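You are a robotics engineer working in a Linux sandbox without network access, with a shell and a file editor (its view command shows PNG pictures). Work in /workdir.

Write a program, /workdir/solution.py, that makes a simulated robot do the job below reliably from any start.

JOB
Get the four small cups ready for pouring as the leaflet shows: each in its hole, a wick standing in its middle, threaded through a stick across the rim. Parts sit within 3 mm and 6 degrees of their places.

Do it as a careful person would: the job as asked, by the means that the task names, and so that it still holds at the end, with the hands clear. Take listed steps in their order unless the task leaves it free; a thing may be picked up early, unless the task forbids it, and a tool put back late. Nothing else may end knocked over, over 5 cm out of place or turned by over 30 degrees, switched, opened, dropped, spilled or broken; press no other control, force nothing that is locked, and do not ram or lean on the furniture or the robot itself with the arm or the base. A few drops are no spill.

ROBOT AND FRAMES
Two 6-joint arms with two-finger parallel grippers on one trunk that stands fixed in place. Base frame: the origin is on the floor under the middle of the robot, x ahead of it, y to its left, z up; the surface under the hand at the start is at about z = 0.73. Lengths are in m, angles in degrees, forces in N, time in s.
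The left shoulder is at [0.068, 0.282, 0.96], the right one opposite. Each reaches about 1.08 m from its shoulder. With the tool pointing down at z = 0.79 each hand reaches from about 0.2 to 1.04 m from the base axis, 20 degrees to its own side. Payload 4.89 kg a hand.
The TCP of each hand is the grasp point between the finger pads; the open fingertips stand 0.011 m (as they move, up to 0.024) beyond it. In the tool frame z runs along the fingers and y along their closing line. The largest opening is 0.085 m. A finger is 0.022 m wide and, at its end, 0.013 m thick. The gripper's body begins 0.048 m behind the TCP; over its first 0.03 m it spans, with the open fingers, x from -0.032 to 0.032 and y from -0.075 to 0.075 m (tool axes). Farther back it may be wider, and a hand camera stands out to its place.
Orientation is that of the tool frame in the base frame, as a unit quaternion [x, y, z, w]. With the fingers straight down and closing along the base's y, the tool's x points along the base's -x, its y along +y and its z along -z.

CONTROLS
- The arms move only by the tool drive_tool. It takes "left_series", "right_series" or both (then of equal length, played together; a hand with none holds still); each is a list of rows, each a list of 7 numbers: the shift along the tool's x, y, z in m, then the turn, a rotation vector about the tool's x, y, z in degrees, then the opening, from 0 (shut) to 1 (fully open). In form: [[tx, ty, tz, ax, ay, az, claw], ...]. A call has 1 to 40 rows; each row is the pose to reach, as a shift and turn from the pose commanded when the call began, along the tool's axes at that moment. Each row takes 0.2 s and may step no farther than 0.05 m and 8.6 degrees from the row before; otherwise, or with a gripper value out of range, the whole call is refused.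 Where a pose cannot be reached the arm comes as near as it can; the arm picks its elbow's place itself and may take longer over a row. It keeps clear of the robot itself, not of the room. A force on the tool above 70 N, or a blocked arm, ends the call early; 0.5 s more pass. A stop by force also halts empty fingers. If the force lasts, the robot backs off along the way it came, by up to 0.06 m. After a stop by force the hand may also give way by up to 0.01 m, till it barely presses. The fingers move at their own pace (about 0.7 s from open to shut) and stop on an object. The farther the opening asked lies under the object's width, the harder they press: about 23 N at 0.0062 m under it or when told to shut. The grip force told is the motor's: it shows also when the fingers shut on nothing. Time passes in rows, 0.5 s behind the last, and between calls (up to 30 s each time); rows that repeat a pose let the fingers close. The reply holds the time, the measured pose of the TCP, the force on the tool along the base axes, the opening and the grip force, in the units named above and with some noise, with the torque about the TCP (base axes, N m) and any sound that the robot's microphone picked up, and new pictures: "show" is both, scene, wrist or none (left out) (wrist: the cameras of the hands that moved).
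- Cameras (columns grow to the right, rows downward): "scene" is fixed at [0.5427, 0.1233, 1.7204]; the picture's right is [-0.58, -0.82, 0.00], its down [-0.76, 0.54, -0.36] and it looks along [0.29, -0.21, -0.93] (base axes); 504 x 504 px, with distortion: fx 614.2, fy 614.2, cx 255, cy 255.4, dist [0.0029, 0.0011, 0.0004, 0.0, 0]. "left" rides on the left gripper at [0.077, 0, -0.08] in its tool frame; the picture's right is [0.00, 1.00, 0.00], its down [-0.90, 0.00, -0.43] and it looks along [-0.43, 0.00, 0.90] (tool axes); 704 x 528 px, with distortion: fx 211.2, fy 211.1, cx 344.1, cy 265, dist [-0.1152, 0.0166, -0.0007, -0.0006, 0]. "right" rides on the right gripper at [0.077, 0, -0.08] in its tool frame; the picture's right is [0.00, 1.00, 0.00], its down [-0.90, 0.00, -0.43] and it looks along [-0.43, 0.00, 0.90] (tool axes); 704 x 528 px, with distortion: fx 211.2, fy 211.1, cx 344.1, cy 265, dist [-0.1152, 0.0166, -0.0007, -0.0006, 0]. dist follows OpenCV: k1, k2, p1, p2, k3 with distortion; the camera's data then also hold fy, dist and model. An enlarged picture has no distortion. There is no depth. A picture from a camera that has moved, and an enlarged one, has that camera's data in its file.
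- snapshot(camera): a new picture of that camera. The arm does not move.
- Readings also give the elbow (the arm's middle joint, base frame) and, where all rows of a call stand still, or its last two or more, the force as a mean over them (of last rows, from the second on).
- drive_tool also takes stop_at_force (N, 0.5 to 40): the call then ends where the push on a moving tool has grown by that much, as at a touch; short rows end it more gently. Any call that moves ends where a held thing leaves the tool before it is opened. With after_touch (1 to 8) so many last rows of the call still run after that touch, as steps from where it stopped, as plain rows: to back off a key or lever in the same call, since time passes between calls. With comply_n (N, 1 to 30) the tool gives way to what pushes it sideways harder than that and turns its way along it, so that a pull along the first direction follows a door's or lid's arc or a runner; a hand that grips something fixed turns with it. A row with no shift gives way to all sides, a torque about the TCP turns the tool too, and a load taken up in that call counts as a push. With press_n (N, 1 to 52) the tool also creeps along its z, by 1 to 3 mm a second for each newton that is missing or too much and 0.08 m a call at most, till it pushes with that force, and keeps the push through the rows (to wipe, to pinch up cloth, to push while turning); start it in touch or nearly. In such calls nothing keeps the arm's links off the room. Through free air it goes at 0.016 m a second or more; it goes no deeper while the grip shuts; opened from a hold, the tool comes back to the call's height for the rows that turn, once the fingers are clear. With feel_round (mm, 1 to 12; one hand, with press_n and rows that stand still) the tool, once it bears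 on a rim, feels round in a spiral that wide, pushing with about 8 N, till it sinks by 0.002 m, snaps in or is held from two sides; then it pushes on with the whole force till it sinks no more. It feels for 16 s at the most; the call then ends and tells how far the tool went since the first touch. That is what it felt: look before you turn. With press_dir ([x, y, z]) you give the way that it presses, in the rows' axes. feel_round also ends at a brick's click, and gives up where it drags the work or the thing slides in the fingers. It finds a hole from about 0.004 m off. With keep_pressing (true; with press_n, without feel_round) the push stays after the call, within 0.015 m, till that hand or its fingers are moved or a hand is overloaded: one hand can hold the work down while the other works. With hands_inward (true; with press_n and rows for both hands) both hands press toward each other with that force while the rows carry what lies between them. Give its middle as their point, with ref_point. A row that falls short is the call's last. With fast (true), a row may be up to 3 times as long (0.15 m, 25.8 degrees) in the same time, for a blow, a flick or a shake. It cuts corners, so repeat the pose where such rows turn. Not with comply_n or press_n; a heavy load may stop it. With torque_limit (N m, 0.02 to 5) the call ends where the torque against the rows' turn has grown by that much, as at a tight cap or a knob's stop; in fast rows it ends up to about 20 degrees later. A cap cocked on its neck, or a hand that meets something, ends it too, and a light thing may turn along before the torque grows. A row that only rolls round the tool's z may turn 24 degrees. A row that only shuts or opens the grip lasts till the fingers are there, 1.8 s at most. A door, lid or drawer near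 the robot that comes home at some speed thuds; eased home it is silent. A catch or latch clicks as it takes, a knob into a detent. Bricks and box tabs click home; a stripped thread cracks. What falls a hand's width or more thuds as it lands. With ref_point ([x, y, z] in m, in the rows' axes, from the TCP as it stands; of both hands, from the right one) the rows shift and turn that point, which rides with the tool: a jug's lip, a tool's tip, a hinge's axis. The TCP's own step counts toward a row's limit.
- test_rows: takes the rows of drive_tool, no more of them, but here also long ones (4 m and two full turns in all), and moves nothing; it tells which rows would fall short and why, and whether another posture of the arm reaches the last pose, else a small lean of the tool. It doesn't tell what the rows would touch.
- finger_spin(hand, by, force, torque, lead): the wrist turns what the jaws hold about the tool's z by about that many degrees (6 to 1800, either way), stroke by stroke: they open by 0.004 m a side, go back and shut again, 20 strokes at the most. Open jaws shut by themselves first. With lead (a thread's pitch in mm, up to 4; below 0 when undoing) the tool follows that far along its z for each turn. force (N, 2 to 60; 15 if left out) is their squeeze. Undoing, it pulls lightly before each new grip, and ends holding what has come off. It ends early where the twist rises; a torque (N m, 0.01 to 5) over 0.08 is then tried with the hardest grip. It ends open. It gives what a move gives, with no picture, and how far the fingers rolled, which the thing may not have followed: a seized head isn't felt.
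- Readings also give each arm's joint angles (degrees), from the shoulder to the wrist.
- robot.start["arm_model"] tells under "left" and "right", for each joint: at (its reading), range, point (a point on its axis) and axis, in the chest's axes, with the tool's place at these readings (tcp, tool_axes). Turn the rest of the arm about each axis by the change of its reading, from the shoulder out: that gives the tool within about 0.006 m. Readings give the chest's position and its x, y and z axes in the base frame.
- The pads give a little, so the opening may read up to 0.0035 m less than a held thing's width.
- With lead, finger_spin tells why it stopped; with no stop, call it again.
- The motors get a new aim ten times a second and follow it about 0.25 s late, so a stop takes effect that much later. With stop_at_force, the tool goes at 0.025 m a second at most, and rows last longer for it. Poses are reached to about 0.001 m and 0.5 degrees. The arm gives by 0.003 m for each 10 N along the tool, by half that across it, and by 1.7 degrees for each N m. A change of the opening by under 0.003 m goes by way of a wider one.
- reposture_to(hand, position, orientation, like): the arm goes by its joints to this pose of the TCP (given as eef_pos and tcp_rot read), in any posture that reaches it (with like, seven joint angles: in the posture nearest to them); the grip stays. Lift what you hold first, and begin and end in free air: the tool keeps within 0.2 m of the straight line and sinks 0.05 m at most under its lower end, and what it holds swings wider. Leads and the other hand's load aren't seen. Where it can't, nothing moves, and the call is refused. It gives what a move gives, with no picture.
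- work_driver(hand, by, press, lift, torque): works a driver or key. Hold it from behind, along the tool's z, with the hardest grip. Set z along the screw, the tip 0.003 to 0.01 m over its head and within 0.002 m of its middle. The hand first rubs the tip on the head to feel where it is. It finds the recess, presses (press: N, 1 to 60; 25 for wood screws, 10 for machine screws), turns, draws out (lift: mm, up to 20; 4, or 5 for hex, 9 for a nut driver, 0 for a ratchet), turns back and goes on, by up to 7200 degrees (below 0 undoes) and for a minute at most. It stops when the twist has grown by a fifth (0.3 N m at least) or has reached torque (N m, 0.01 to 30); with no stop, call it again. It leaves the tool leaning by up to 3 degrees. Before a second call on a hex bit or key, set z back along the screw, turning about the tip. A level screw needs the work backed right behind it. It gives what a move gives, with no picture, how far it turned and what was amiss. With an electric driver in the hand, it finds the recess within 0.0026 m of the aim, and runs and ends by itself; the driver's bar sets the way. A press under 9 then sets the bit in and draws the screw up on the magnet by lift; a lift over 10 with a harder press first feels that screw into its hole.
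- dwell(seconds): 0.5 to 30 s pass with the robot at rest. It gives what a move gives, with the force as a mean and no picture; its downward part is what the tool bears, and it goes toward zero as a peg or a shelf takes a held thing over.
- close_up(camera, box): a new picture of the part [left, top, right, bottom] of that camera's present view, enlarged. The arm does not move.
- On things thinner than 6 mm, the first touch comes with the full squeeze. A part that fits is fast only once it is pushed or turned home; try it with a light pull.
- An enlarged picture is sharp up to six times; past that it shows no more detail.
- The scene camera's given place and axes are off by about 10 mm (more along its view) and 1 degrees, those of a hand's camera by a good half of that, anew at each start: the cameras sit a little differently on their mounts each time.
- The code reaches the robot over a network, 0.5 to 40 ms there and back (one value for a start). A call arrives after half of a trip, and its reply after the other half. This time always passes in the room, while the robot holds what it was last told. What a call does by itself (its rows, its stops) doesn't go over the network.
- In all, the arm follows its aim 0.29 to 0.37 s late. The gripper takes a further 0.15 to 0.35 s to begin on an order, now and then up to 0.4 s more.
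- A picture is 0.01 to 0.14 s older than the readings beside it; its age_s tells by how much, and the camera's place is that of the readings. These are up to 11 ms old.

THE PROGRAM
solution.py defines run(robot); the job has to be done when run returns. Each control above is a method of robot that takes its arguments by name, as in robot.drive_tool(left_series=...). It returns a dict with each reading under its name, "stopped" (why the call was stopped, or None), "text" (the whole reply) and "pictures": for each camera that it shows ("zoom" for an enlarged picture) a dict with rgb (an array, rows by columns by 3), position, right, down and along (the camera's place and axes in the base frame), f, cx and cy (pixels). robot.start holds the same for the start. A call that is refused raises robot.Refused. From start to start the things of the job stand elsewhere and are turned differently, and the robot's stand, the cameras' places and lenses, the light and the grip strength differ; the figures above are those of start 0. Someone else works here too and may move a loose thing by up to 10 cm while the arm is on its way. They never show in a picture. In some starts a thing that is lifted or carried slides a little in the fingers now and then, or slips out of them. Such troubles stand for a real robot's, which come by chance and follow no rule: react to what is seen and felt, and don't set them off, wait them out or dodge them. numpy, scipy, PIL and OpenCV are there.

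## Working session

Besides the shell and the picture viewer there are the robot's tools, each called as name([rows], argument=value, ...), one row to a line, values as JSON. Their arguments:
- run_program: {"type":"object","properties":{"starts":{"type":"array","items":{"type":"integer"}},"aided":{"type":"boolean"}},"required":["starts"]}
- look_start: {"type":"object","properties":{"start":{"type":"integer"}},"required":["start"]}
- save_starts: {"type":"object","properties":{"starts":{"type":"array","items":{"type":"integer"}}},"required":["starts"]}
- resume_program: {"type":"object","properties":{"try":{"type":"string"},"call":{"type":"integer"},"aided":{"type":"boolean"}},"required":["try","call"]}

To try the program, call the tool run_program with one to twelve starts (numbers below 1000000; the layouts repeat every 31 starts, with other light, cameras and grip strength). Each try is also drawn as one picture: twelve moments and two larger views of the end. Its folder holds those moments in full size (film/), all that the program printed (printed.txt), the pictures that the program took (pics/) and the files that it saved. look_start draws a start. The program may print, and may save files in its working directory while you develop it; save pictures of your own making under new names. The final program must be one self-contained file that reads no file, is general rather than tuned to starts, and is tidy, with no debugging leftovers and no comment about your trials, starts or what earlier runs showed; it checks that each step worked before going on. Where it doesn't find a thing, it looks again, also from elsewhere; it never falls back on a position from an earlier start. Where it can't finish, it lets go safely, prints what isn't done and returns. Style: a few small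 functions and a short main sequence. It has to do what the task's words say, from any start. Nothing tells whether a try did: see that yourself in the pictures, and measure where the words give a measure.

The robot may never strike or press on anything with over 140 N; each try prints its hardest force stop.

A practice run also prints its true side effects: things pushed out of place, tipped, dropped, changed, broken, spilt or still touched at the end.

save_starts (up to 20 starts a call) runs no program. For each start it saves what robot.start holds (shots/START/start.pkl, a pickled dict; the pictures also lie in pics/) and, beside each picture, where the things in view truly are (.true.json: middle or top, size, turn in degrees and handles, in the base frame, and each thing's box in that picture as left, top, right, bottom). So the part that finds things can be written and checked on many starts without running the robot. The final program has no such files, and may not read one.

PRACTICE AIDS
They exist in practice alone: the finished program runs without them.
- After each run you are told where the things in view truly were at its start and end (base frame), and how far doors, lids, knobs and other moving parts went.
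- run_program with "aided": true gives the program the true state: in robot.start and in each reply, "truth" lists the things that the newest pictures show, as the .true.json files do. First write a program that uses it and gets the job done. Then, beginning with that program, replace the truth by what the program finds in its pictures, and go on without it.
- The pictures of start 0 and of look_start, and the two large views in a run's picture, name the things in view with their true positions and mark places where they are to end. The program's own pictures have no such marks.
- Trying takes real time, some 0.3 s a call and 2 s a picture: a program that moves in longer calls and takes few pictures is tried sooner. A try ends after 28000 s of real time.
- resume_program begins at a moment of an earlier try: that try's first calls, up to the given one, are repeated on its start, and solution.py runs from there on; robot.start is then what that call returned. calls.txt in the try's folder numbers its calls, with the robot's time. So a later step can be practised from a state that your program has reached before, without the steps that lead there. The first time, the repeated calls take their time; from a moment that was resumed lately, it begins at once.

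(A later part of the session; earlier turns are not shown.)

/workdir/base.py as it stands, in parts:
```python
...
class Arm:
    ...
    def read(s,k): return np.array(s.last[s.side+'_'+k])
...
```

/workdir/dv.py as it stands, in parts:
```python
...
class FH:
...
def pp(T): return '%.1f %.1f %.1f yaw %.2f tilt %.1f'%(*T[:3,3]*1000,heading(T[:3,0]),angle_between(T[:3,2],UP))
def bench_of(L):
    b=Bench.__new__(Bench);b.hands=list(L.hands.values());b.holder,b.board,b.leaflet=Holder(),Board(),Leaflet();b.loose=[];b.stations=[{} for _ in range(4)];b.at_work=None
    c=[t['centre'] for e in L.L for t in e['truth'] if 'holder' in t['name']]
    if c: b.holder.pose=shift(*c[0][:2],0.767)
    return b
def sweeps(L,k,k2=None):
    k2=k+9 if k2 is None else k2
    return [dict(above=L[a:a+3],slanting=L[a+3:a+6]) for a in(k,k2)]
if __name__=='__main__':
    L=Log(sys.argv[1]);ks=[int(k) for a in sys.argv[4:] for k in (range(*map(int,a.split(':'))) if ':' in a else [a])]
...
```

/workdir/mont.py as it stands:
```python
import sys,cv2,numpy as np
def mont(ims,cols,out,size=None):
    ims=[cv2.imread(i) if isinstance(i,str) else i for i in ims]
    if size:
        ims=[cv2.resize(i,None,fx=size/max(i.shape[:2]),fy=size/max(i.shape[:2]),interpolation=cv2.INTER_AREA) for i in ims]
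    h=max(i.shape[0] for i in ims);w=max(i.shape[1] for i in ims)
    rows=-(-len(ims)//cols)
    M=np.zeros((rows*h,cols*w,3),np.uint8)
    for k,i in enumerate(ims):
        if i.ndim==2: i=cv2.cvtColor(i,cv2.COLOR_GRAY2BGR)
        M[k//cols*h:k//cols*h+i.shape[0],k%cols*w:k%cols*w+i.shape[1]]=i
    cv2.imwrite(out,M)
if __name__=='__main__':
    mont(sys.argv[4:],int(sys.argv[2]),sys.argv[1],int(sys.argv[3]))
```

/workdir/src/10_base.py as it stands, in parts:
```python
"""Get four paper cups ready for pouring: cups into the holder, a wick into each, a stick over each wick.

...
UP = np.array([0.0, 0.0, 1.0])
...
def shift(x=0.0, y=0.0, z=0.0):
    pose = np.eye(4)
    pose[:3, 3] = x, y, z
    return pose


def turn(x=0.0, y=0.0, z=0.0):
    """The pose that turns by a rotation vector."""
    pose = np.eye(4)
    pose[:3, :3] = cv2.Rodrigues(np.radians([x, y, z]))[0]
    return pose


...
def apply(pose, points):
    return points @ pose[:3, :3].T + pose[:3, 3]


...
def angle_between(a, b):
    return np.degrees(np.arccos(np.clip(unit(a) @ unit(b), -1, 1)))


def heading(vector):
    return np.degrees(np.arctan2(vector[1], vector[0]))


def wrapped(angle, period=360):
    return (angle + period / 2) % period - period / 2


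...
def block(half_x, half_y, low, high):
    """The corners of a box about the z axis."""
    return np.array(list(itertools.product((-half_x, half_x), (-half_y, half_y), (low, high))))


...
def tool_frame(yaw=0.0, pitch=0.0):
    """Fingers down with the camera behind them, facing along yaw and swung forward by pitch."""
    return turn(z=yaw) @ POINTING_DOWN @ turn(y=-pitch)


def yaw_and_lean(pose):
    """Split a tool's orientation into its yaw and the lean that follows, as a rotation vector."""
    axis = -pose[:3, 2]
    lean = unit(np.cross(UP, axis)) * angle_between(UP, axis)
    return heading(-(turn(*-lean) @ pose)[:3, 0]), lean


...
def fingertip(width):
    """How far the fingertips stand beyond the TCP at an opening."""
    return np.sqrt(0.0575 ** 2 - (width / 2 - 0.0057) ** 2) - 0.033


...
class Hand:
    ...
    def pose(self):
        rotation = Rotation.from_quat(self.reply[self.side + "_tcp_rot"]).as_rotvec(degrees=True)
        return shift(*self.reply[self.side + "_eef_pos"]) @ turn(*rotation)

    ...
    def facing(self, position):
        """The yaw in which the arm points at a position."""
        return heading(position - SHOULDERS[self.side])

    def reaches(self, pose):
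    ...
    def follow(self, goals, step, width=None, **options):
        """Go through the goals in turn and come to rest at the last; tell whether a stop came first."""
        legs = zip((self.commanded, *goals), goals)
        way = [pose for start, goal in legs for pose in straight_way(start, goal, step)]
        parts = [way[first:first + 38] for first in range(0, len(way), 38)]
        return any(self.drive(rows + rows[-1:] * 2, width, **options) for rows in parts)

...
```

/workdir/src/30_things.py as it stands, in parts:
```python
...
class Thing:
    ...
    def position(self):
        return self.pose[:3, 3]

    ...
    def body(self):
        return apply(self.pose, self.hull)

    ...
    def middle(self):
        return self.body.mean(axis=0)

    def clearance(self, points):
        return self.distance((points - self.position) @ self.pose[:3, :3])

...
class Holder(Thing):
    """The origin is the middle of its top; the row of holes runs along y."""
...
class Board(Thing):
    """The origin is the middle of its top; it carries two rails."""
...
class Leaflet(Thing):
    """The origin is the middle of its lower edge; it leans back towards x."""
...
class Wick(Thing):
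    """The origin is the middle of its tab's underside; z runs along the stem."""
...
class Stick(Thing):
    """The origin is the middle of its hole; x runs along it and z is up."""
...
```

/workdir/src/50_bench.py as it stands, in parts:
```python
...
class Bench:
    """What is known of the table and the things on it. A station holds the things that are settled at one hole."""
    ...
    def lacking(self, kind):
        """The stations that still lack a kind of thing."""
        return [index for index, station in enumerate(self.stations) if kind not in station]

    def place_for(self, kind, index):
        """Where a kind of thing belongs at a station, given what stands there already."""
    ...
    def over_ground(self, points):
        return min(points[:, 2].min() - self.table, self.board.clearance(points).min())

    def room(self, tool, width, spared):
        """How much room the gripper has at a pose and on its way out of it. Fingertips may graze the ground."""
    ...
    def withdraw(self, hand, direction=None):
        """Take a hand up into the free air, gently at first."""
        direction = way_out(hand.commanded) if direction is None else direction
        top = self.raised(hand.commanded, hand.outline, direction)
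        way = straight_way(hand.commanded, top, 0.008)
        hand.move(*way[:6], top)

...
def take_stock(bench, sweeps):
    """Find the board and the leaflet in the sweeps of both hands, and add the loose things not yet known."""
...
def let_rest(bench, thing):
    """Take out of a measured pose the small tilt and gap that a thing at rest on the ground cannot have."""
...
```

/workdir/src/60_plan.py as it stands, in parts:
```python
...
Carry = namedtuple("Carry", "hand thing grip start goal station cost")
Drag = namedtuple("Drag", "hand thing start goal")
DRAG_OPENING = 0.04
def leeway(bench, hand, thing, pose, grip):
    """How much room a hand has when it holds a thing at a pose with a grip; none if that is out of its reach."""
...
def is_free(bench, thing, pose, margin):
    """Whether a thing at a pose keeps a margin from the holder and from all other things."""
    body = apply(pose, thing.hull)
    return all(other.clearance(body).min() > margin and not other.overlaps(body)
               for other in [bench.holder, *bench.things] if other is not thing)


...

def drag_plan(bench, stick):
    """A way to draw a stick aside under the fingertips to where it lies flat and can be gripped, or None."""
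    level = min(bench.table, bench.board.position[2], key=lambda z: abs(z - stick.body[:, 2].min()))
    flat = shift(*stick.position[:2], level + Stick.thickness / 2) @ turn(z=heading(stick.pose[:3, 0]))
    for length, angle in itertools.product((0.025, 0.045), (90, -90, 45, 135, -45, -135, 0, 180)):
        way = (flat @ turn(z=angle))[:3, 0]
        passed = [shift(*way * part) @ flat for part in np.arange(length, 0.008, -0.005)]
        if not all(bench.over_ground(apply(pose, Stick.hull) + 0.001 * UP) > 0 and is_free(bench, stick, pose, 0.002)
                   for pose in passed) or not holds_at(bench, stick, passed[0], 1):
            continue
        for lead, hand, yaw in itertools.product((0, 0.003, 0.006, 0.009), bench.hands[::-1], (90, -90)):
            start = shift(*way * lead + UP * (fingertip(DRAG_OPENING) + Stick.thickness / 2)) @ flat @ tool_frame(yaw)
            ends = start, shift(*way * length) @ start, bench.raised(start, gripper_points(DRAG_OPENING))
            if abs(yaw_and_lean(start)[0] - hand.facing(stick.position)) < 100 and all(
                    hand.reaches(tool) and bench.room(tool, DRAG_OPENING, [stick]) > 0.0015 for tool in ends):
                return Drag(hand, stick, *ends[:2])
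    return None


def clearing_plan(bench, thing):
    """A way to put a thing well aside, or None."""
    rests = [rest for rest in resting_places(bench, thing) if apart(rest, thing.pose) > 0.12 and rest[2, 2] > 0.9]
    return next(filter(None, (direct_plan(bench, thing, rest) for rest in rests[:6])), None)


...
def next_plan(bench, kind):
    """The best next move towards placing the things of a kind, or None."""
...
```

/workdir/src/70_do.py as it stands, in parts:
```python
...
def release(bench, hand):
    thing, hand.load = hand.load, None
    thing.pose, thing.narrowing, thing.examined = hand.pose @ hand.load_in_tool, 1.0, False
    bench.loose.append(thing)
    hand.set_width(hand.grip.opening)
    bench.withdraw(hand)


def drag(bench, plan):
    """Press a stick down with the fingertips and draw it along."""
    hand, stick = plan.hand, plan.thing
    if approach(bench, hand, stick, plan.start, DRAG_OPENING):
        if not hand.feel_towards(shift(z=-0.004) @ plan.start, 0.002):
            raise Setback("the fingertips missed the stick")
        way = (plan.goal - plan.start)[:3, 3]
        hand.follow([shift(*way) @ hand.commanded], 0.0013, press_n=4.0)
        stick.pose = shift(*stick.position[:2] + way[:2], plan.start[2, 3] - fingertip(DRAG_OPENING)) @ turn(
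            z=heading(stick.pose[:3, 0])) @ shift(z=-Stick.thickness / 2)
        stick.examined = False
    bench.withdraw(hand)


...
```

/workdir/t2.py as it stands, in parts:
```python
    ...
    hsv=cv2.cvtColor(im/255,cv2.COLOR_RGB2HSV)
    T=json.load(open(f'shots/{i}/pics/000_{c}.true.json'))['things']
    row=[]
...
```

```bash
cd /workdir && cat > tp.py <<'E'
from dv import *
import json
def layout(i,seed=0):
    T={}
    for c in ['scene','left','right']:
        for t in json.load(open(f'shots/{i}/pics/000_{c}.true.json'))['things']: T[(t['name'],tuple(t['centre']))]=t
    T=list(T.values())
    b=Bench.__new__(Bench);b.hands=[FH('left'),FH('right')];b.stations=[{} for _ in range(4)];b.at_work=None;b.loose=[]
    h=[t for t in T if 'holder' in t['name']][0]['centre']
    b.holder=Holder(shift(*h[:2],0.767));b.board=Board(shift(h[0]+0.048,h[1]-0.015,0.739))
    l=[t for t in T if 'leaflet' in t['name']]
    b.leaflet=Leaflet(shift(h[0]+0.235,h[1]+0.02,0.733)) if not l else Leaflet(shift(*l[0]['centre'][:2],0.733)@turn(z=l[0]['yaw']+90)@shift(x=-0.0943))
    cols=list(np.random.RandomState(i+seed).permutation(CUP_ORDER))
    for t in T:
        if 'paper cup' in t['name']: th=Cup(str(cols.pop()));c=0.031
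        elif 'wick' in t['name']: th=Wick();c=0.045
        elif 'stick' in t['name']: th=Stick();c=0
        else: continue
        P=[shift(*t['centre'])@turn(*t['tilt']*np.array([np.cos(a),np.sin(a),0]))@turn(z=t['yaw'])@shift(z=-c) for a in np.radians(np.arange(0,360,3))]
        def score(p):
            B=apply(p,th.hull);s=abs(B[:,2].min()-t['foot_top_z'][0])+abs(B[:,2].max()-t['foot_top_z'][1]) if 'foot_top_z' in t and c==0 else 0
            return s+2*max(-b.over_ground(B),0)+abs(np.ptp(B[:,2])-t['size'][2])*(c==0)*0
        th.pose=min(P,key=score);th.examined=True;th.t=t;let_rest(b,th);b.loose.append(th)
    return b
def play(i,verbose=False):
    b=layout(i);out=[];t0=time.time()
    n=[sum(isinstance(t,k) for t in b.loose) for k in KINDS]
    for k,m in zip(KINDS,n):
        for _ in range(12):
            if 4-len(b.lacking(k))>=min(m,4-len(b.lacking(KINDS[max(KINDS.index(k)-1,0)])) if k is not Cup else m): break
            if k is not Cup:
                for j in b.lacking(KINDS[KINDS.index(k)-1]):
                    kk=KINDS[KINDS.index(k)-1];x=Cup(CUP_ORDER[j]) if kk is Cup else Wick();x.pose=b.place_for(kk,j);b.stations[j][kk]=x
            p=next_plan(b,k)
            if p is None: out.append('NONE(%s)'%[(pp(t.pose)) for t in b.loose if isinstance(t,k)]);break
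            if isinstance(p,Drag):
                w=(p.goal-p.start)[:3,3];s=p.thing;out.append('DRAG(%s t%d %s)'%(p.hand.side[0],s.t['tilt'],(w[:2]*1000).round()))
                s.pose=shift(*s.position[:2]+w[:2],p.start[2,3]-fingertip(DRAG_OPENING)-0.0015)@turn(z=heading(s.pose[:3,0]));continue
            p.thing.pose=p.goal;let_rest(b,p.thing) if p.station is None else 0
            out.append('%s%s%s:%.1f'%(type(p.thing).__name__[0],p.hand.side[0],'REL' if p.station is None else p.station,p.cost))
            if p.station is not None: b.loose.remove(p.thing);b.stations[p.station][k]=p.thing
    print(i,n,'%.0fs'%(time.time()-t0),' '.join(out),flush=True)
if __name__=='__main__':
    for i in map(int,sys.argv[1:]): play(i)
E
(python3 tp.py $(seq 0 15) > /tmp/a.txt 2>&1 & python3 tp.py $(seq 16 30) > /tmp/b.txt 2>&1; wait; cat /tmp/a.txt /tmp/b.txt | cut -c1-330)
```

```text
0 [4, 4, 4] 2s Cr0:1.0 Cl1:0.9 Cr3:0.2 Cl2:0.9 Wl3:0.9 Wl2:0.5 Wl1:0.5 Wl0:0.4 Sr0:2.4 Sr1:3.0 Sr2:3.1 DRAG(r t33 [  0. -25.]) Sr3:1.4
1 [4, 4, 4] 9s Cr1:0.7 Cl0:0.8 Cr2:0.6 Cr3:0.6 Wl3:0.9 Wl2:0.6 Wl1:0.5 Wl0:0.4 Sr0:1.8 Sr1:1.2 Sr2:1.7 DRAG(r t0 [ -1. -25.]) Sr3:1.4
2 [4, 4, 4] 0s Cr0:0.6 Cl1:0.7 Cr3:0.6 Cl2:0.6 Wl3:0.5 Wl2:0.5 Wl1:0.4 Wl0:0.4 Sl0:1.6 Sr1:1.2 Sr2:1.6 Sr3:1.1
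3 [4, 4, 4] 1s Cr2:0.7 Cl0:0.6 Cr1:0.6 Cr3:0.7 Wr3:0.5 Wl2:0.5 Wl1:0.5 Wl0:0.4 Sr0:1.7 Sr1:1.5 Sr2:2.3 Sr3:1.9
4 [4, 4, 4] 3s Cr2:1.0 Cl3:1.2 Cr1:0.5 Cl0:1.0 Wl3:0.9 Wl2:0.5 Wl1:0.5 Wl0:0.4 Sl0:1.8 Sr1:1.7 Sr2:2.4 DRAG(r t37 [ 17. -18.]) Sr3:3.5
5 [4, 4, 4] 1s Cr3:0.7 Cl2:0.9 Cr1:0.6 Cr0:0.6 Wl3:0.9 Wl2:0.6 Wl1:0.5 Wl0:0.4 Sr0:1.8 Sr1:1.9 Sr2:2.4 Sr3:2.4
6 [4, 4, 4] 1s Cr2:0.3 Cl1:0.7 Cr3:0.6 Cr0:0.9 Wr3:0.5 Wl2:0.5 Wl1:0.5 Wl0:0.4 Sr0:1.5 Sr1:1.7 Sr2:1.8 Sr3:2.2
7 [4, 4, 4] 2s Cr3:0.6 Cl0:0.7 Cr1:0.9 Cl2:0.6 Wl3:0.5 Wl2:0.5 Wl1:0.4 Wl0:0.4 Sr0:1.6 Sr1:2.5 Sr2:3.1 Sr3:2.5
8 [4, 4, 4] 6s Cr3:0.6 Cl0:0.7 Cr1:0.6 Cl2:0.6 Wl3:0.5 Wl2:0.5 Wl1:0.4 Wl0:0.4 Sr0:1.3 Sl1:3.1 Sr2:2.9 NONE(['898.0 -263.0 738.6 yaw -106.09 tilt 18.0'])
9 [4, 4, 4] 1s Cl0:0.7 Cr3:0.2 Cl2:1.5 Cl1:0.6 Wl3:0.5 Wl2:0.5 Wl1:0.5 Wl0:0.4 Sr0:1.6 Sr1:1.8 Sr2:2.2 Sr3:3.2
10 [4, 4, 4] 1s Cr1:0.6 Cl3:0.5 Cr0:0.3 Cl2:0.6 Wl3:0.5 Wl2:0.5 Wl1:0.4 Wl0:0.4 Sr0:1.7 Sr1:2.4 Sr2:2.4 Sr3:2.5
11 [4, 4, 4] 7s Cr1:0.7 Cl0:1.2 Cr3:0.2 Cr2:1.0 Wr3:0.9 Wl2:1.0 Wl1:0.5 Wl0:0.9 Sr0:2.1 Sr1:1.9 Sr2:2.2 NONE(['958.0 -250.0 731.5 yaw -85.00 tilt 0.0'])
12 [4, 4, 4] 1s Cl2:0.7 Cl3:1.6 Cr1:0.6 Cl0:1.8 Wl3:0.5 Wl2:0.5 Wl1:0.5 Wl0:0.4 Sr0:1.8 Sr1:1.6 Sr2:2.2 Sr3:1.8
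13 [4, 4, 4] 4s Cl2:0.6 Cl0:0.7 Cr3:0.6 Cl1:0.6 Wl3:0.5 Wl2:0.5 Wl1:0.5 Wl0:0.4 Sr0:1.4 Sr1:1.9 Sr2:3.2 Sr3:3.1
14 [4, 4, 4] 1s Cr3:0.6 Cl0:1.0 Cr2:1.8 Cl1:0.9 Wr3:2.2 Wl2:0.9 Wl1:0.4 Wl0:0.4 Sr0:1.7 Sr1:1.2 Sr2:2.3 Sr3:1.9
15 [4, 4, 4] 2s Cr0:0.6 Cl1:0.7 Cr3:0.2 Cr2:0.6 Wr3:0.5 Wl2:0.5 Wl1:0.5 Wl0:0.4 Sr0:2.1 Sr1:1.8 Sr2:2.9 Sr3:2.8
16 [4, 4, 4] 0s Cr1:0.6 Cl2:0.9 Cr3:0.6 Cl0:0.6 Wl3:0.5 Wl2:0.5 Wl1:0.4 Wl0:0.4 Sr0:1.3 Sl1:1.5 Sr2:1.1 Sr3:1.9
17 [4, 4, 4] 5s Cr3:0.6 Cl1:0.7 Cr2:0.9 NONE(['974.0 -32.2 752.4 yaw -90.00 tilt 83.0']) Wr3:2.2 Wl2:0.9 Wl1:0.4 Wl0:0.4 Sr0:1.2 Sr1:1.5 Sr2:3.1 Sr3:3.0
18 [4, 4, 4] 18s Cr2:0.6 Cl0:0.4 Cr1:0.5 Cr3:1.0 Wl3:0.9 Wl2:0.6 Wl1:0.5 Wl0:0.4 Sr0:2.1 Sr1:1.5 DRAG(r t10 [18. 17.]) Sr2:2.1 Sr3:3.2
19 [4, 4, 4] 8s Cr1:0.6 Cl2:0.9 Cr3:1.4 Cr0:0.6 Wl3:0.9 Wl2:0.6 Wl1:0.5 Wl0:0.4 Sr0:1.6 Sr1:1.4 Sr2:1.6 DRAG(r t0 [-25.  -1.]) Sr3:3.2
20 [4, 4, 4] 15s Cr3:0.6 Cl2:0.9 Cr1:0.9 Cr0:0.9 Wr3:0.9 Wl2:1.0 Wl1:0.5 Wl0:0.9 Sr0:1.8 Sr1:1.8 Sr2:1.9 DRAG(r t0 [-45.  -2.]) Sr3:7.5
21 [4, 4, 4] 0s Cr1:0.6 Cl0:0.9 Cr2:0.6 Cl3:0.3 Wl3:0.5 Wl2:0.5 Wl1:0.4 Wl0:0.4 Sr0:1.2 Sr1:1.7 Sr2:1.6 Sr3:1.5
22 [4, 4, 4] 0s Cr1:0.6 Cl0:0.9 Cr2:0.5 Cl3:0.3 Wl3:0.5 Wl2:0.5 Wl1:0.4 Wl0:0.4 Sl0:1.6 Sr1:1.6 Sr2:1.5 Sr3:2.2
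23 [4, 4, 4] 3s Cr3:0.6 Cl2:0.9 Cr0:0.2 Cr1:0.5 Wl3:0.9 Wl2:0.6 Wl1:0.5 Wl0:0.4 Sr0:1.6 Sr1:1.6 Sr2:1.4 Sr3:2.7
24 [4, 4, 4] 0s Cr2:0.6 Cl0:0.7 Cr1:0.5 Cr3:0.6 Wl3:0.9 Wl2:0.6 Wl1:0.5 Wl0:0.4 Sr0:1.6 Sr1:1.2 Sr2:1.9 Sr3:1.6
25 [4, 4, 4] 0s Cr0:0.7 Cl2:0.5 Cr3:0.7 Cr1:0.6 Wr3:0.5 Wl2:0.5 Wl1:0.5 Wl0:0.4 Sr0:1.1 Sr1:2.1 Sr2:1.7 Sr3:2.1
26 [4, 4, 4] 4s Cl1:0.6 Cl2:1.0 Cl0:1.0 Cl3:1.4 Wl3:0.5 Wl2:0.5 Wl1:0.5 Wl0:0.4 Sl0:1.4 Sr1:2.6 Sr2:3.4 Sr3:3.1
27 [4, 4, 4] 1s Cr3:0.6 Cl0:0.7 Cr2:0.9 Cl1:0.6 Wl3:0.5 Wl2:0.5 Wl1:0.4 Wl0:0.4 Sl0:1.2 Sr1:1.7 Sr2:1.7 Sr3:2.4
28 [4, 4, 4] 1s Cr1:0.6 Cl3:0.9 Cr2:0.5 Cr0:0.6 Wl3:0.9 Wl2:0.6 Wl1:0.5 Wl0:0.4 Sr0:1.6 Sr1:1.5 Sr2:2.3 Sr3:2.6
29 [4, 4, 4] 1s Cr1:0.6 Cl0:0.8 Cr2:0.6 Cr3:1.4 Wr3:0.5 Wl2:0.5 Wl1:0.5 Wl0:0.4 Sr0:2.2 Sr1:2.5 Sr2:2.6 DRAG(r t32 [ 20. -15.]) Sr3:1.7
30 [4, 4, 4] 22s Cl1:1.0 Cl3:0.6 Cr2:0.9 Cl0:1.0 Wl3:0.5 Wl2:0.5 Wl1:0.5 Wl0:0.4 Sr0:2.6 Sr1:2.7 Sr2:2.4 DRAG(r t0 [-43.  12.]) Sl3:3.4
```

```bash
cd /workdir && cat > tq.py <<'E'
from tp import *
def plan_img(b,s=1500):
    im=np.full((int(0.62*s),int(0.9*s),3),255,np.uint8)
    f=lambda P:np.c_[(0.35-P[:,1])*s,(1.17-P[:,0])*s].astype(np.int32)
    bd=apply(b.board.pose,block(*Board.half,0,0));cv2.fillConvexPoly(im,cv2.convexHull(f(bd)),(220,210,200))
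    for r in Board.rails: cv2.fillConvexPoly(im,cv2.convexHull(f(apply(b.board.pose@r,block(0.088,0.003,0,0)))),(40,70,120))
    lf=apply(b.leaflet.pose,block(0.09,0.21,0,0)+[0.09,0,0]);cv2.fillConvexPoly(im,cv2.convexHull(f(lf)),(200,255,255))
    for t in [b.holder]+b.things:
        cv2.polylines(im,[cv2.convexHull(f(t.body))],True,(0,0,0),1)
        if hasattr(t,'t') and t.t['tilt']: cv2.putText(im,str(t.t['tilt']),tuple(map(int,f(t.middle[None])[0])),0,0.8,(0,0,255),2)
    return im
if __name__=='__main__':
    I=[]
    for i in map(int,sys.argv[1:]):
        b=layout(i);im=plan_img(b);cv2.putText(im,str(i),(10,50),0,2,(255,0,0),3);I.append(im)
        print(i,pp(b.leaflet.pose),pp(b.holder.pose))
    mont(I,3,'v/a.png',620)
E
python3 tq.py 8 11 17 19 20 30 1 18 4; python3 mont.py v/b.png 3 504 shots/{8,11,17,19,20,30}/pics/000_scene.png
```

```text
8 972.0 15.0 733.0 yaw 0.00 tilt 0.0 737.0 -5.0 767.0 yaw 0.00 tilt 0.0
11 1022.0 -85.0 733.0 yaw 0.00 tilt 0.0 787.0 -105.0 767.0 yaw 0.00 tilt 0.0
17 1022.0 -35.0 733.0 yaw 0.00 tilt 0.0 787.0 -55.0 767.0 yaw 0.00 tilt 0.0
19 972.0 -35.0 733.0 yaw 0.00 tilt 0.0 737.0 -55.0 767.0 yaw 0.00 tilt 0.0
20 1022.0 -85.0 733.0 yaw 0.00 tilt 0.0 787.0 -105.0 767.0 yaw 0.00 tilt 0.0
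30 1022.0 65.0 733.0 yaw 0.00 tilt 0.0 787.0 45.0 767.0 yaw 0.00 tilt 0.0
1 972.0 -35.0 733.0 yaw 0.00 tilt 0.0 737.0 -55.0 767.0 yaw 0.00 tilt 0.0
18 972.0 -35.0 733.0 yaw 0.00 tilt 0.0 737.0 -55.0 767.0 yaw 0.00 tilt 0.0
4 1022.0 15.0 733.0 yaw 0.00 tilt 0.0 787.0 -5.0 767.0 yaw 0.00 tilt 0.0
```

View /workdir/v/a.png

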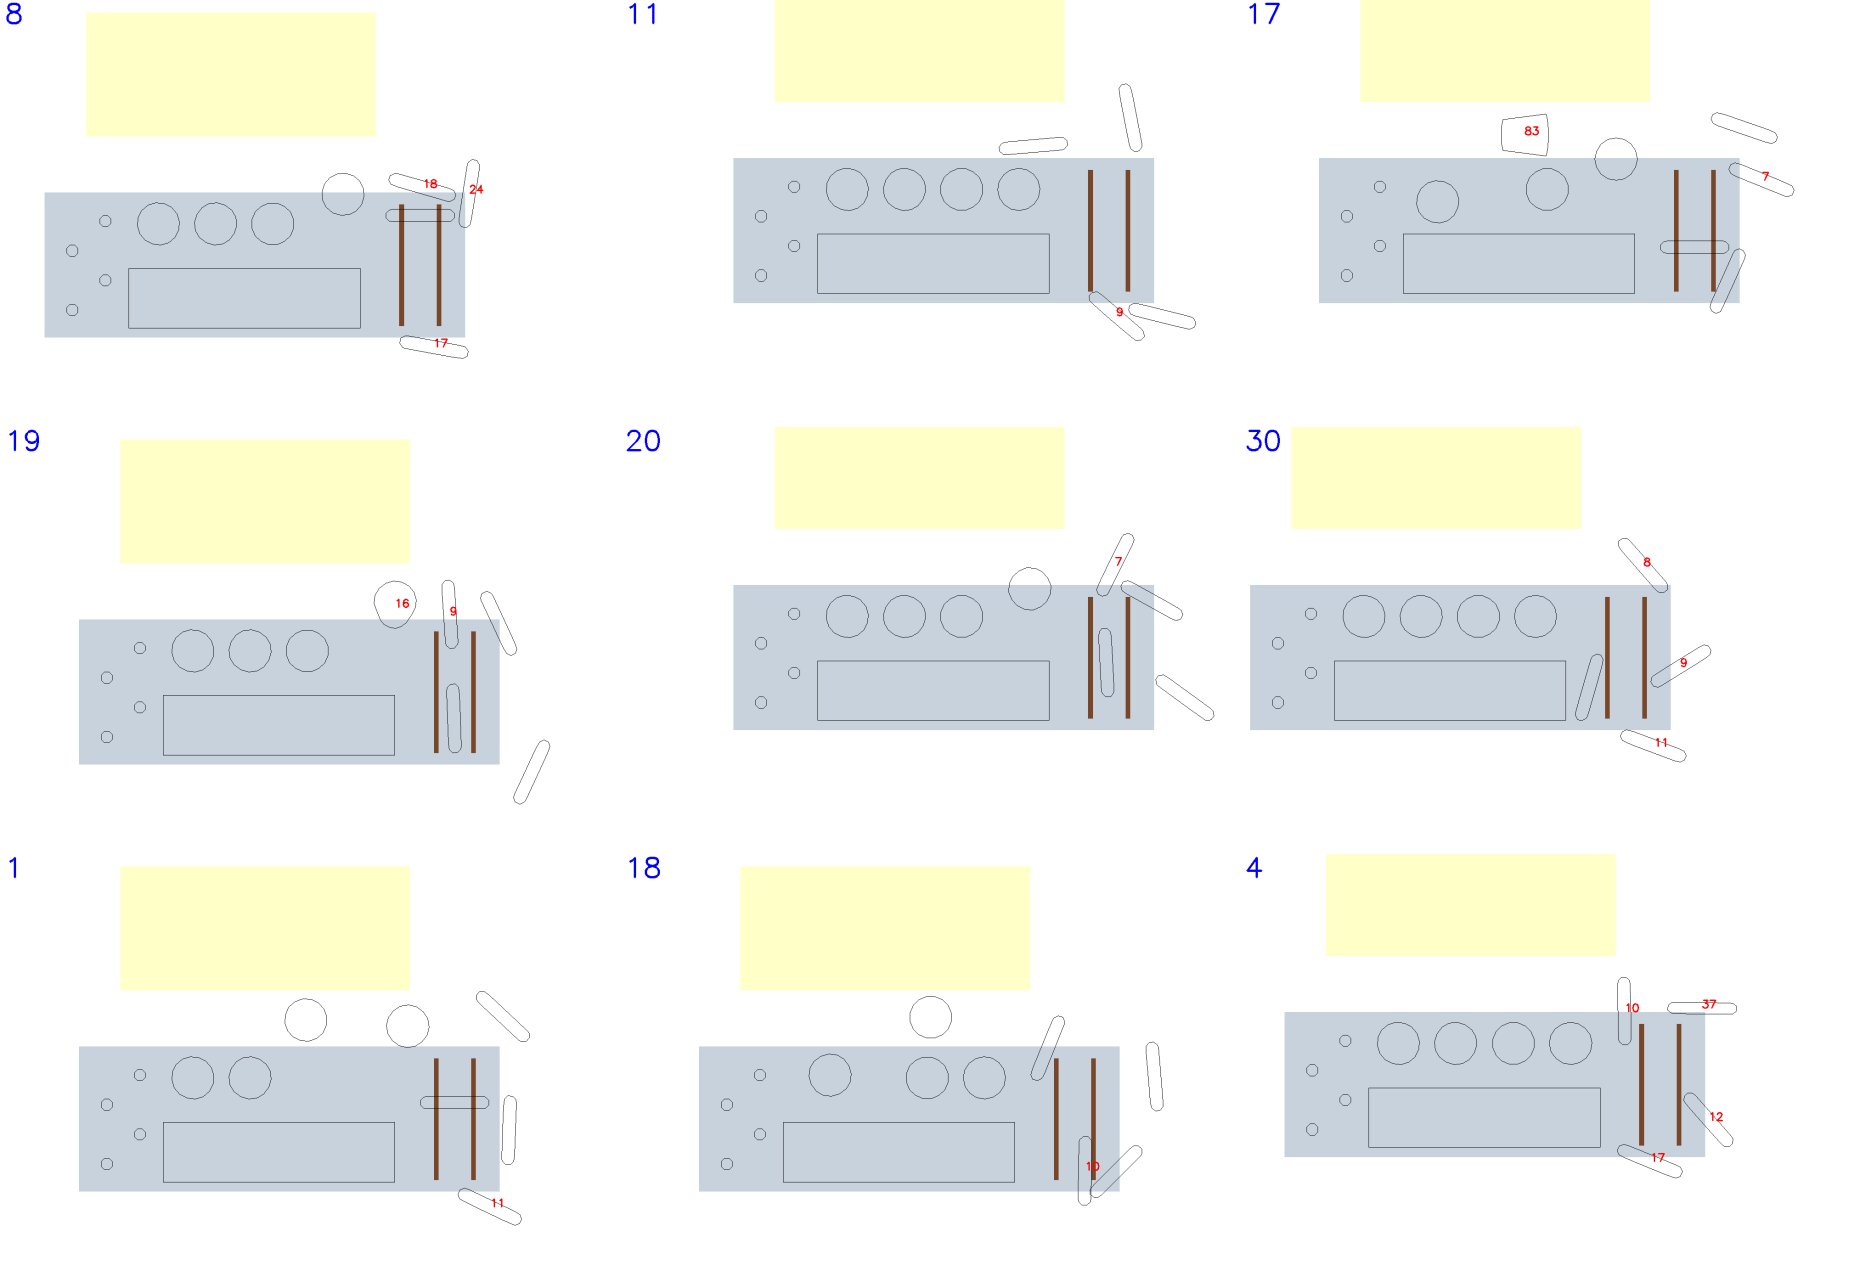

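View /workdir/v/b.png

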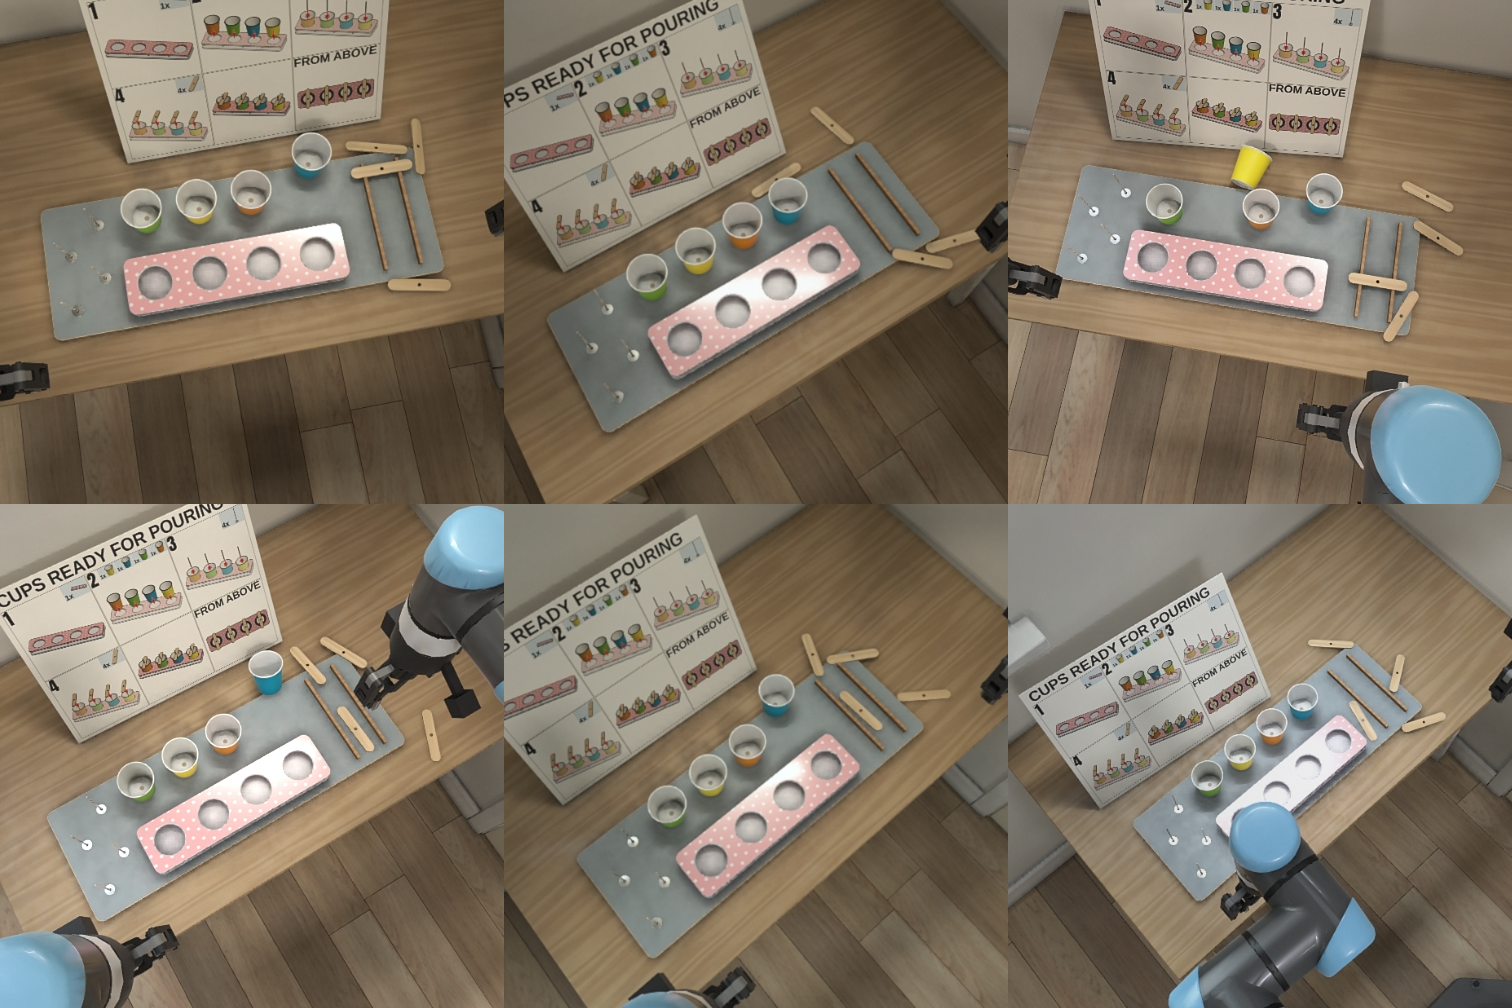

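```bash
cd /workdir && python3 - <<'E'
s=open('src/60_plan.py').read()
a=s.index('def drag_plan');b=s.index('def clearing_plan')
s=s[:a]+'''def slides_freely(bench, stick, poses):
    """Whether a stick passes through level poses without meeting a thing or getting farther onto the board."""
    overlap = [np.sum(bench.board.clearance(apply(pose, Stick.hull) + 0.001 * UP) < 0) for pose in poses]
    return (overlap[-1] == 0 and np.all(np.diff(overlap) <= 0)
            and all(is_free(bench, stick, pose, 0.002) for pose in poses[2:]))


def drag_plan(bench, stick):
    """A way to draw a stick aside under the fingertips to where it lies flat and can be gripped, or None."""
    level = min(bench.table, bench.board.position[2], key=lambda z: abs(z - stick.body[:, 2].min()))
    flat = shift(*stick.position[:2], level + Stick.thickness / 2) @ turn(z=heading(stick.pose[:3, 0]))
    easy_grips = [grip for grip in stick.grips if grip.cost < 2.5][::2]
    for length, twist, angle in itertools.product((0.025, 0.045, 0.07), (0, 30, -30), range(0, 360, 45)):
        way = turn(z=angle)[:3, 0]
        poses = [flat @ shift(*way * length * part) @ turn(z=twist * part) for part in np.linspace(0, 1, 7)]
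        if not (slides_freely(bench, stick, poses) and any(
                leeway(bench, hand, stick, poses[-1] @ spin, grip) > 0.003
                for grip, hand, spin in itertools.product(easy_grips, bench.hands, stick.spins))):
            continue
        for lead, hand, yaw in itertools.product((0, 0.003, 0.006, 0.009), bench.hands[::-1], (90, -90)):
            press = shift(*way * lead + UP * (fingertip(DRAG_OPENING) + Stick.thickness / 2)) @ tool_frame(yaw)
            tools = [pose @ press for pose in poses[::2]]
            if abs(yaw_and_lean(tools[0])[0] - hand.facing(stick.position)) < 100 and all(
                    hand.reaches(tool) and bench.room(tool, DRAG_OPENING, [stick]) > 0.0015 for tool in tools):
                return Drag(hand, stick, tools[0], tools[-1], poses[-1])
    return None


'''+s[b:]
s=s.replace('"hand thing start goal")','"hand thing start end goal")')
open('src/60_plan.py','w').write(s)
s=open('src/70_do.py').read()
a=s.index('        way = (plan.goal - plan.start)');b=s.index('    bench.withdraw(hand)\n\n\ndef let_go')
s=s[:a]+'''        hand.follow([shift(z=(hand.commanded - plan.start)[2, 3]) @ plan.end], 0.0013, press_n=4.0)
        stick.pose, stick.examined = plan.goal, False
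'''+s[b:]
open('src/70_do.py','w').write(s)
s=open('tp.py').read()
a=s.index("                w=(p.goal");b=s.index("            p.thing.pose=p.goal;let")
s=s[:a]+'''                w=(p.end-p.start)[:3,3];s=p.thing;out.append('DRAG(%s t%d %s %.0f)'%(p.hand.side[0],angle_between(s.pose[:3,2],UP),(w[:2]*1000).round(),wrapped(heading(p.goal[:3,0])-heading(s.pose[:3,0]))))
                s.pose=p.goal;continue
'''+s[b:]
s=s.replace("def play(i,verbose=False):\n    b=layout(i);","def play(i,b=None):\n    b=b or layout(i);")
s=s.replace("out.append('%s%s%s:%.1f'%(type(p.thing).__name__[0],p.hand.side[0],'REL' if p.station is None else p.station,p.cost))","out.append('%s%s%s:%.1f'%(type(p.thing).__name__[0],p.hand.side[0],'REL(%s)'%pp(p.goal) if p.station is None else p.station,p.cost))")
open('tp.py','w').write(s)
E
(python3 tp.py 0 1 4 8 11 18 19 20 29 30 > /tmp/a.txt 2>&1 & python3 - > /tmp/b.txt 2>&1 <<'E'
from tp import *
L=Log('008_start17');b=bench_of(L);take_stock(b,sweeps(L,4))
for t in b.loose: let_rest(b,t);t.examined=True;print(t.name,pp(t.pose),t.pose[:3,2])
print(pp(b.leaflet.pose))
for t in b.loose+[b.leaflet]:t.pose=t.pose.copy()
pickle.dump([(type(t).__name__,getattr(t,'colour',0),t.pose) for t in b.loose+[b.leaflet,b.board]],open('/tmp/b17.pkl','wb'))
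play(17,b)
E
wait; cat /tmp/a.txt /tmp/b.txt | cut -c1-330)
```

```text
0 [4, 4, 4] 2s Cr0:1.0 Cl1:0.9 Cr3:0.2 Cl2:0.9 Wl3:0.9 Wl2:0.5 Wl1:0.5 Wl0:0.4 Sr0:2.4 Sr1:3.0 Sr2:3.1 DRAG(r t33 [  0. -25.] 0) Sr3:1.4
1 [4, 4, 4] 7s Cr1:0.7 Cl0:0.8 Cr2:0.6 Cr3:0.6 Wl3:0.9 Wl2:0.6 Wl1:0.5 Wl0:0.4 Sr0:1.8 Sr1:1.2 Sr2:1.7 DRAG(r t0 [-18. -17.] 0) Sr3:1.5
4 [4, 4, 4] 1s Cr2:1.0 Cl3:1.2 Cr1:0.5 Cl0:1.0 Wl3:0.9 Wl2:0.5 Wl1:0.5 Wl0:0.4 Sl0:1.8 Sr1:1.7 Sr2:2.4 DRAG(r t37 [ 17. -18.] 0) Sr3:3.5
8 [4, 4, 4] 14s Cr3:0.6 Cl0:0.7 Cr1:0.6 Cl2:0.6 Wl3:0.5 Wl2:0.5 Wl1:0.4 Wl0:0.4 Sr0:1.3 Sl1:3.1 Sr2:2.9 NONE(['898.0 -263.0 738.6 yaw -106.09 tilt 18.0'])
11 [4, 4, 4] 7s Cr1:0.7 Cl0:1.2 Cr3:0.2 Cr2:1.0 Wr3:0.9 Wl2:1.0 Wl1:0.5 Wl0:0.9 Sr0:2.1 Sr1:1.9 Sr2:2.2 NONE(['958.0 -250.0 731.5 yaw -85.00 tilt 0.0'])
18 [4, 4, 4] 33s Cr2:0.6 Cl0:0.4 Cr1:0.5 Cr3:1.0 Wl3:0.9 Wl2:0.6 Wl1:0.5 Wl0:0.4 Sr0:2.1 Sr1:1.5 SrREL(615.0 -221.0 731.5 yaw 90.00 tilt 0.0):2.9 Sl2:1.8 Sr3:3.3
19 [4, 4, 4] 8s Cr1:0.6 Cl2:0.9 Cr3:1.4 Cr0:0.6 Wl3:0.9 Wl2:0.6 Wl1:0.5 Wl0:0.4 Sr0:1.6 Sr1:1.4 Sr2:1.6 DRAG(r t0 [-25.  -1.] 0) Sr3:3.2
20 [4, 4, 4] 14s Cr3:0.6 Cl2:0.9 Cr1:0.9 Cr0:0.9 Wr3:0.9 Wl2:1.0 Wl1:0.5 Wl0:0.9 Sr0:1.8 Sr1:1.8 Sr2:1.9 DRAG(r t0 [-70.  -4.] 0) Sr3:2.5
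29 [4, 4, 4] 2s Cr1:0.6 Cl0:0.8 Cr2:0.6 Cr3:1.4 Wr3:0.5 Wl2:0.5 Wl1:0.5 Wl0:0.4 Sr0:2.2 Sr1:2.5 Sr2:2.6 DRAG(r t32 [-15. -20.] 0) Sr3:1.7
30 [4, 4, 4] 23s Cl1:1.0 Cl3:0.6 Cr2:0.9 Cl0:1.0 Wl3:0.5 Wl2:0.5 Wl1:0.5 Wl0:0.4 Sr0:2.6 Sr1:2.7 Sr2:2.4 DRAG(r t0 [-24.   7.] 30) Sr3:3.3
orange cup 894.8 -96.6 739.0 yaw -0.01 tilt 0.0 [0. 0. 1.]
green cup 876.4 63.0 739.0 yaw -0.01 tilt 0.0 [0. 0. 1.]
blue cup 938.7 -196.0 739.0 yaw 0.00 tilt 0.0 [0. 0. 1.]
yellow cup 942.8 -54.7 754.1 yaw -15.11 tilt 84.4 [ 0.96 -0.26  0.1 ]
wick 813.1 147.0 739.0 yaw -0.00 tilt 0.0 [0. 0. 1.]
wick 856.1 194.7 739.0 yaw 0.00 tilt 0.0 [0. 0. 1.]
wick 770.0 195.0 739.0 yaw -0.00 tilt 0.0 [0. 0. 1.]
stick 761.9 -358.6 740.5 yaw -24.23 tilt 0.0 [0. 0. 1.]
stick 908.8 -406.5 737.2 yaw 68.24 tilt 6.7 [-0.02 -0.11  0.99]
stick 984.0 -381.9 731.5 yaw 70.27 tilt 0.0 [0. 0. 1.]
stick 811.0 -310.4 752.5 yaw -89.81 tilt 0.0 [0. 0. 1.]
1015.9 -13.7 733.0 yaw 4.88 tilt 0.0
17 [4, 3, 4] 10s Cr0:0.6 Cl1:1.0 Cr2:0.9 CrREL(649.6 73.0 753.6 yaw 59.99 tilt 84.0):7.7 Cl3:2.4 Wl3:1.3 Wl2:0.8 Wl1:0.4 Sr0:1.5 Sr1:1.2 Sr2:3.0 Sr3:3.0
```

```bash
cd /workdir && cat > t11.py <<'E'
from tp import *
for i,x in ((8,0.898),(11,0.958)):
    b=layout(i);stick=[t for t in b.loose if isinstance(t,Stick) and abs(t.position[0]-x)<0.002][0];b.loose=[stick];bench=b
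    print(i,pp(stick.pose),stick.pose[:3,2],stick.t)
    level = min(bench.table, bench.board.position[2], key=lambda z: abs(z - stick.body[:, 2].min()))
    flat = shift(*stick.position[:2], level + Stick.thickness / 2) @ turn(z=heading(stick.pose[:3, 0]))
    easy_grips = [grip for grip in stick.grips if grip.cost < 2.5][::2];print(level,len(easy_grips))
    for length, twist, angle in itertools.product((0.025, 0.045, 0.07), (0, 30, -30), range(0, 360, 45)):
        way = turn(z=angle)[:3, 0]
        poses = [flat @ shift(*way * length * part) @ turn(z=twist * part) for part in np.linspace(0, 1, 7)]
        if not slides_freely(bench, stick, poses): continue
        g=max(leeway(bench, hand, stick, poses[-1] @ spin, grip) for grip, hand, spin in itertools.product(easy_grips, bench.hands, stick.spins))
        r=[]
        for lead, hand, yaw in itertools.product((0.003, 0.009), bench.hands[1:], (90, -90)):
            press = shift(*way * lead + UP * (fingertip(DRAG_OPENING) + Stick.thickness / 2)) @ tool_frame(yaw)
            tools = [pose @ press for pose in poses[::2]]
            if abs(yaw_and_lean(tools[0])[0] - hand.facing(stick.position)) < 100: r.append([(int(hand.reaches(t)),round(float(bench.room(t, DRAG_OPENING, [stick]))*1000,1)) for t in tools[::3]])
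        print(length,twist,angle,'grip %.1f'%(g*1000),r)
E
python3 t11.py
```

```text
8 898.0 -263.0 738.6 yaw -106.09 tilt 18.0 [0.31 0.02 0.95] {'name': 'drilled craft stick', 'centre': [0.898, -0.263, 0.738], 'size': [0.1, 0.018, 0.003], 'yaw': -107.0, 'tilt': 18, 'foot_top_z': [0.729, 0.747], 'box': [364, 315, 407, 328]}
0.73 114
0.025 0 45 grip 3.9 [[(1, -8.0), (1, 3.2)], [(1, -8.0), (1, 6.1)]]
0.025 0 90 grip 4.0 [[(1, -8.0), (1, 7.0)], [(1, -2.7), (1, 7.0)]]
0.025 0 135 grip 4.0 [[(1, -8.0), (1, 7.0)], [(1, -5.8), (1, 7.0)]]
0.025 30 45 grip 3.7 [[(1, -8.0), (1, 5.2)], [(1, -8.0), (1, 7.0)]]
0.025 30 90 grip 4.0 [[(1, -8.0), (1, 7.0)], [(1, -2.7), (1, 7.0)]]
0.025 30 135 grip 4.0 [[(1, -8.0), (1, 7.0)], [(1, -5.8), (1, 7.0)]]
0.045 0 45 grip 4.0 [[(1, -8.0), (1, 7.0)], [(1, -8.0), (1, 7.0)]]
0.045 0 90 grip 4.0 [[(1, -8.0), (1, 7.0)], [(1, -2.7), (1, 7.0)]]
0.045 0 135 grip 4.0 [[(1, -8.0), (1, 7.0)], [(1, -5.8), (1, 7.0)]]
0.045 0 180 grip 4.0 [[(1, -8.0), (1, 3.0)], [(1, -8.0), (1, 4.6)]]
0.045 30 45 grip 4.0 [[(1, -8.0), (1, 7.0)], [(1, -8.0), (1, 7.0)]]
0.045 30 90 grip 4.0 [[(1, -8.0), (1, 7.0)], [(1, -2.7), (1, 7.0)]]
0.045 30 135 grip 4.0 [[(1, -8.0), (1, 7.0)], [(1, -5.8), (1, 7.0)]]
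0.045 30 180 grip 3.0 [[(1, -8.0), (1, 2.3)], [(1, -8.0), (1, 0.9)]]
0.045 -30 90 grip 4.0 [[(1, -8.0), (1, 7.0)], [(1, -2.7), (1, 7.0)]]
0.045 -30 135 grip 4.0 [[(1, -8.0), (1, 6.9)], [(1, -5.8), (1, 3.1)]]
0.07 0 45 grip 4.0 [[(1, -8.0), (1, 7.0)], [(1, -8.0), (1, 7.0)]]
0.07 0 90 grip 4.0 [[(1, -8.0), (0, 7.0)], [(1, -2.7), (0, 7.0)]]
0.07 0 135 grip 4.0 [[(1, -8.0), (0, -2.4)], [(1, -5.8), (0, -6.1)]]
0.07 0 180 grip 4.0 [[(1, -8.0), (1, 7.0)], [(1, -8.0), (1, 7.0)]]
0.07 30 45 grip 4.0 [[(1, -8.0), (1, 7.0)], [(1, -8.0), (1, 7.0)]]
0.07 30 90 grip 0.0 [[(1, -8.0), (0, 7.0)], [(1, -2.7), (0, 7.0)]]
0.07 30 135 grip 0.0 [[(1, -8.0), (0, 2.2)], [(1, -5.8), (0, -1.4)]]
0.07 30 180 grip 4.0 [[(1, -8.0), (1, 7.0)], [(1, -8.0), (1, 7.0)]]
0.07 -30 45 grip 4.0 [[(1, -8.0), (1, 7.0)], [(1, -8.0), (1, 7.0)]]
0.07 -30 90 grip 4.0 [[(1, -8.0), (0, 7.0)], [(1, -2.7), (0, 7.0)]]
0.07 -30 135 grip 4.0 [[(1, -8.0), (0, -10.9)], [(1, -5.8), (0, -10.8)]]
11 958.0 -250.0 731.5 yaw -85.00 tilt 0.0 [0. 0. 1.] {'name': 'drilled craft stick', 'centre': [0.958, -0.25, 0.732], 'size': [0.1, 0.018, 0.003], 'yaw': -85.0, 'tilt': 0, 'foot_top_z': [0.73, 0.733], 'box': [369, 340, 392, 348]}
0.73 114
0.025 0 0 grip 0.0 [[(1, 4.9), (1, 7.0)], [(1, 5.4), (1, 7.0)]]
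0.025 0 45 grip 0.0 [[(0, 6.9), (0, 7.0)], [(0, 7.0), (0, 7.0)]]
0.025 0 90 grip 0.0 [[(0, 7.0), (0, 7.0)], [(0, 7.0), (0, 7.0)]]
0.025 0 135 grip 0.0 [[(0, 6.5), (0, 7.0)], [(0, 7.0), (0, 7.0)]]
0.025 0 180 grip 0.0 [[(1, 4.3), (0, 2.2)], [(1, 3.8), (0, 1.6)]]
0.025 30 45 grip 4.0 [[(0, 6.9), (0, 7.0)], [(0, 7.0), (0, 4.9)]]
0.025 30 90 grip 4.0 [[(0, 7.0), (0, 5.2)], [(0, 7.0), (0, 1.2)]]
0.025 30 135 grip 4.0 [[(0, 6.5), (0, 7.0)], [(0, 7.0), (0, 7.0)]]
0.025 -30 45 grip 4.0 [[(0, 6.9), (0, 7.0)], [(0, 7.0), (0, 7.0)]]
0.025 -30 90 grip 4.0 [[(0, 7.0), (0, 7.0)], [(0, 7.0), (0, 3.5)]]
0.025 -30 135 grip 4.0 [[(0, 6.5), (0, 7.0)], [(0, 7.0), (0, 7.0)]]
0.045 0 0 grip 0.0 [[(1, 4.9), (1, 7.0)], [(1, 5.4), (1, 7.0)]]
0.045 0 45 grip 0.0 [[(0, 6.9), (0, 7.0)], [(0, 7.0), (0, 7.0)]]
0.045 0 90 grip 0.0 [[(0, 7.0), (0, -1.7)], [(0, 7.0), (0, -6.6)]]
0.045 0 135 grip 0.0 [[(0, 6.5), (0, 7.0)], [(0, 7.0), (0, 7.0)]]
0.045 0 180 grip 0.0 [[(1, 4.3), (0, 0.4)], [(1, 3.8), (0, -0.1)]]
0.045 30 45 grip 4.0 [[(0, 6.9), (0, -2.4)], [(0, 7.0), (0, -5.2)]]
0.045 30 90 grip 0.0 [[(0, 7.0), (0, -11.1)], [(0, 7.0), (0, -14.9)]]
0.045 30 135 grip 4.0 [[(0, 6.5), (0, 3.5)], [(0, 7.0), (0, 2.6)]]
0.045 -30 45 grip 4.0 [[(0, 6.9), (0, 1.5)], [(0, 7.0), (0, -0.2)]]
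0.045 -30 90 grip 0.0 [[(0, 7.0), (0, -8.4)], [(0, 7.0), (0, -12.8)]]
0.045 -30 135 grip 4.0 [[(0, 6.5), (0, 4.6)], [(0, 7.0), (0, -0.1)]]
0.07 0 0 grip 0.0 [[(1, 4.9), (1, 7.0)], [(1, 5.4), (1, 7.0)]]
0.07 0 45 grip 0.0 [[(0, 6.9), (0, -4.9)], [(0, 7.0), (0, -8.7)]]
0.07 0 90 grip 0.0 [[(0, 7.0), (0, -22.1)], [(0, 7.0), (0, -27.0)]]
0.07 0 135 grip 0.0 [[(0, 6.5), (0, -1.0)], [(0, 7.0), (0, -4.1)]]
0.07 30 45 grip 0.0 [[(0, 6.9), (0, 4.1)], [(0, 7.0), (0, -0.7)]]
0.07 30 90 grip 0.0 [[(0, 7.0), (0, -31.2)], [(0, 7.0), (0, -35.3)]]
0.07 30 135 grip 0.0 [[(0, 6.5), (0, -9.7)], [(0, 7.0), (0, -10.5)]]
0.07 -30 45 grip 2.0 [[(0, 6.9), (0, -14.2)], [(0, 7.0), (0, -15.9)]]
0.07 -30 90 grip 0.0 [[(0, 7.0), (0, -28.8)], [(0, 7.0), (0, -33.2)]]
0.07 -30 135 grip 0.0 [[(0, 6.5), (0, -8.6)], [(0, 7.0), (0, -13.2)]]
```

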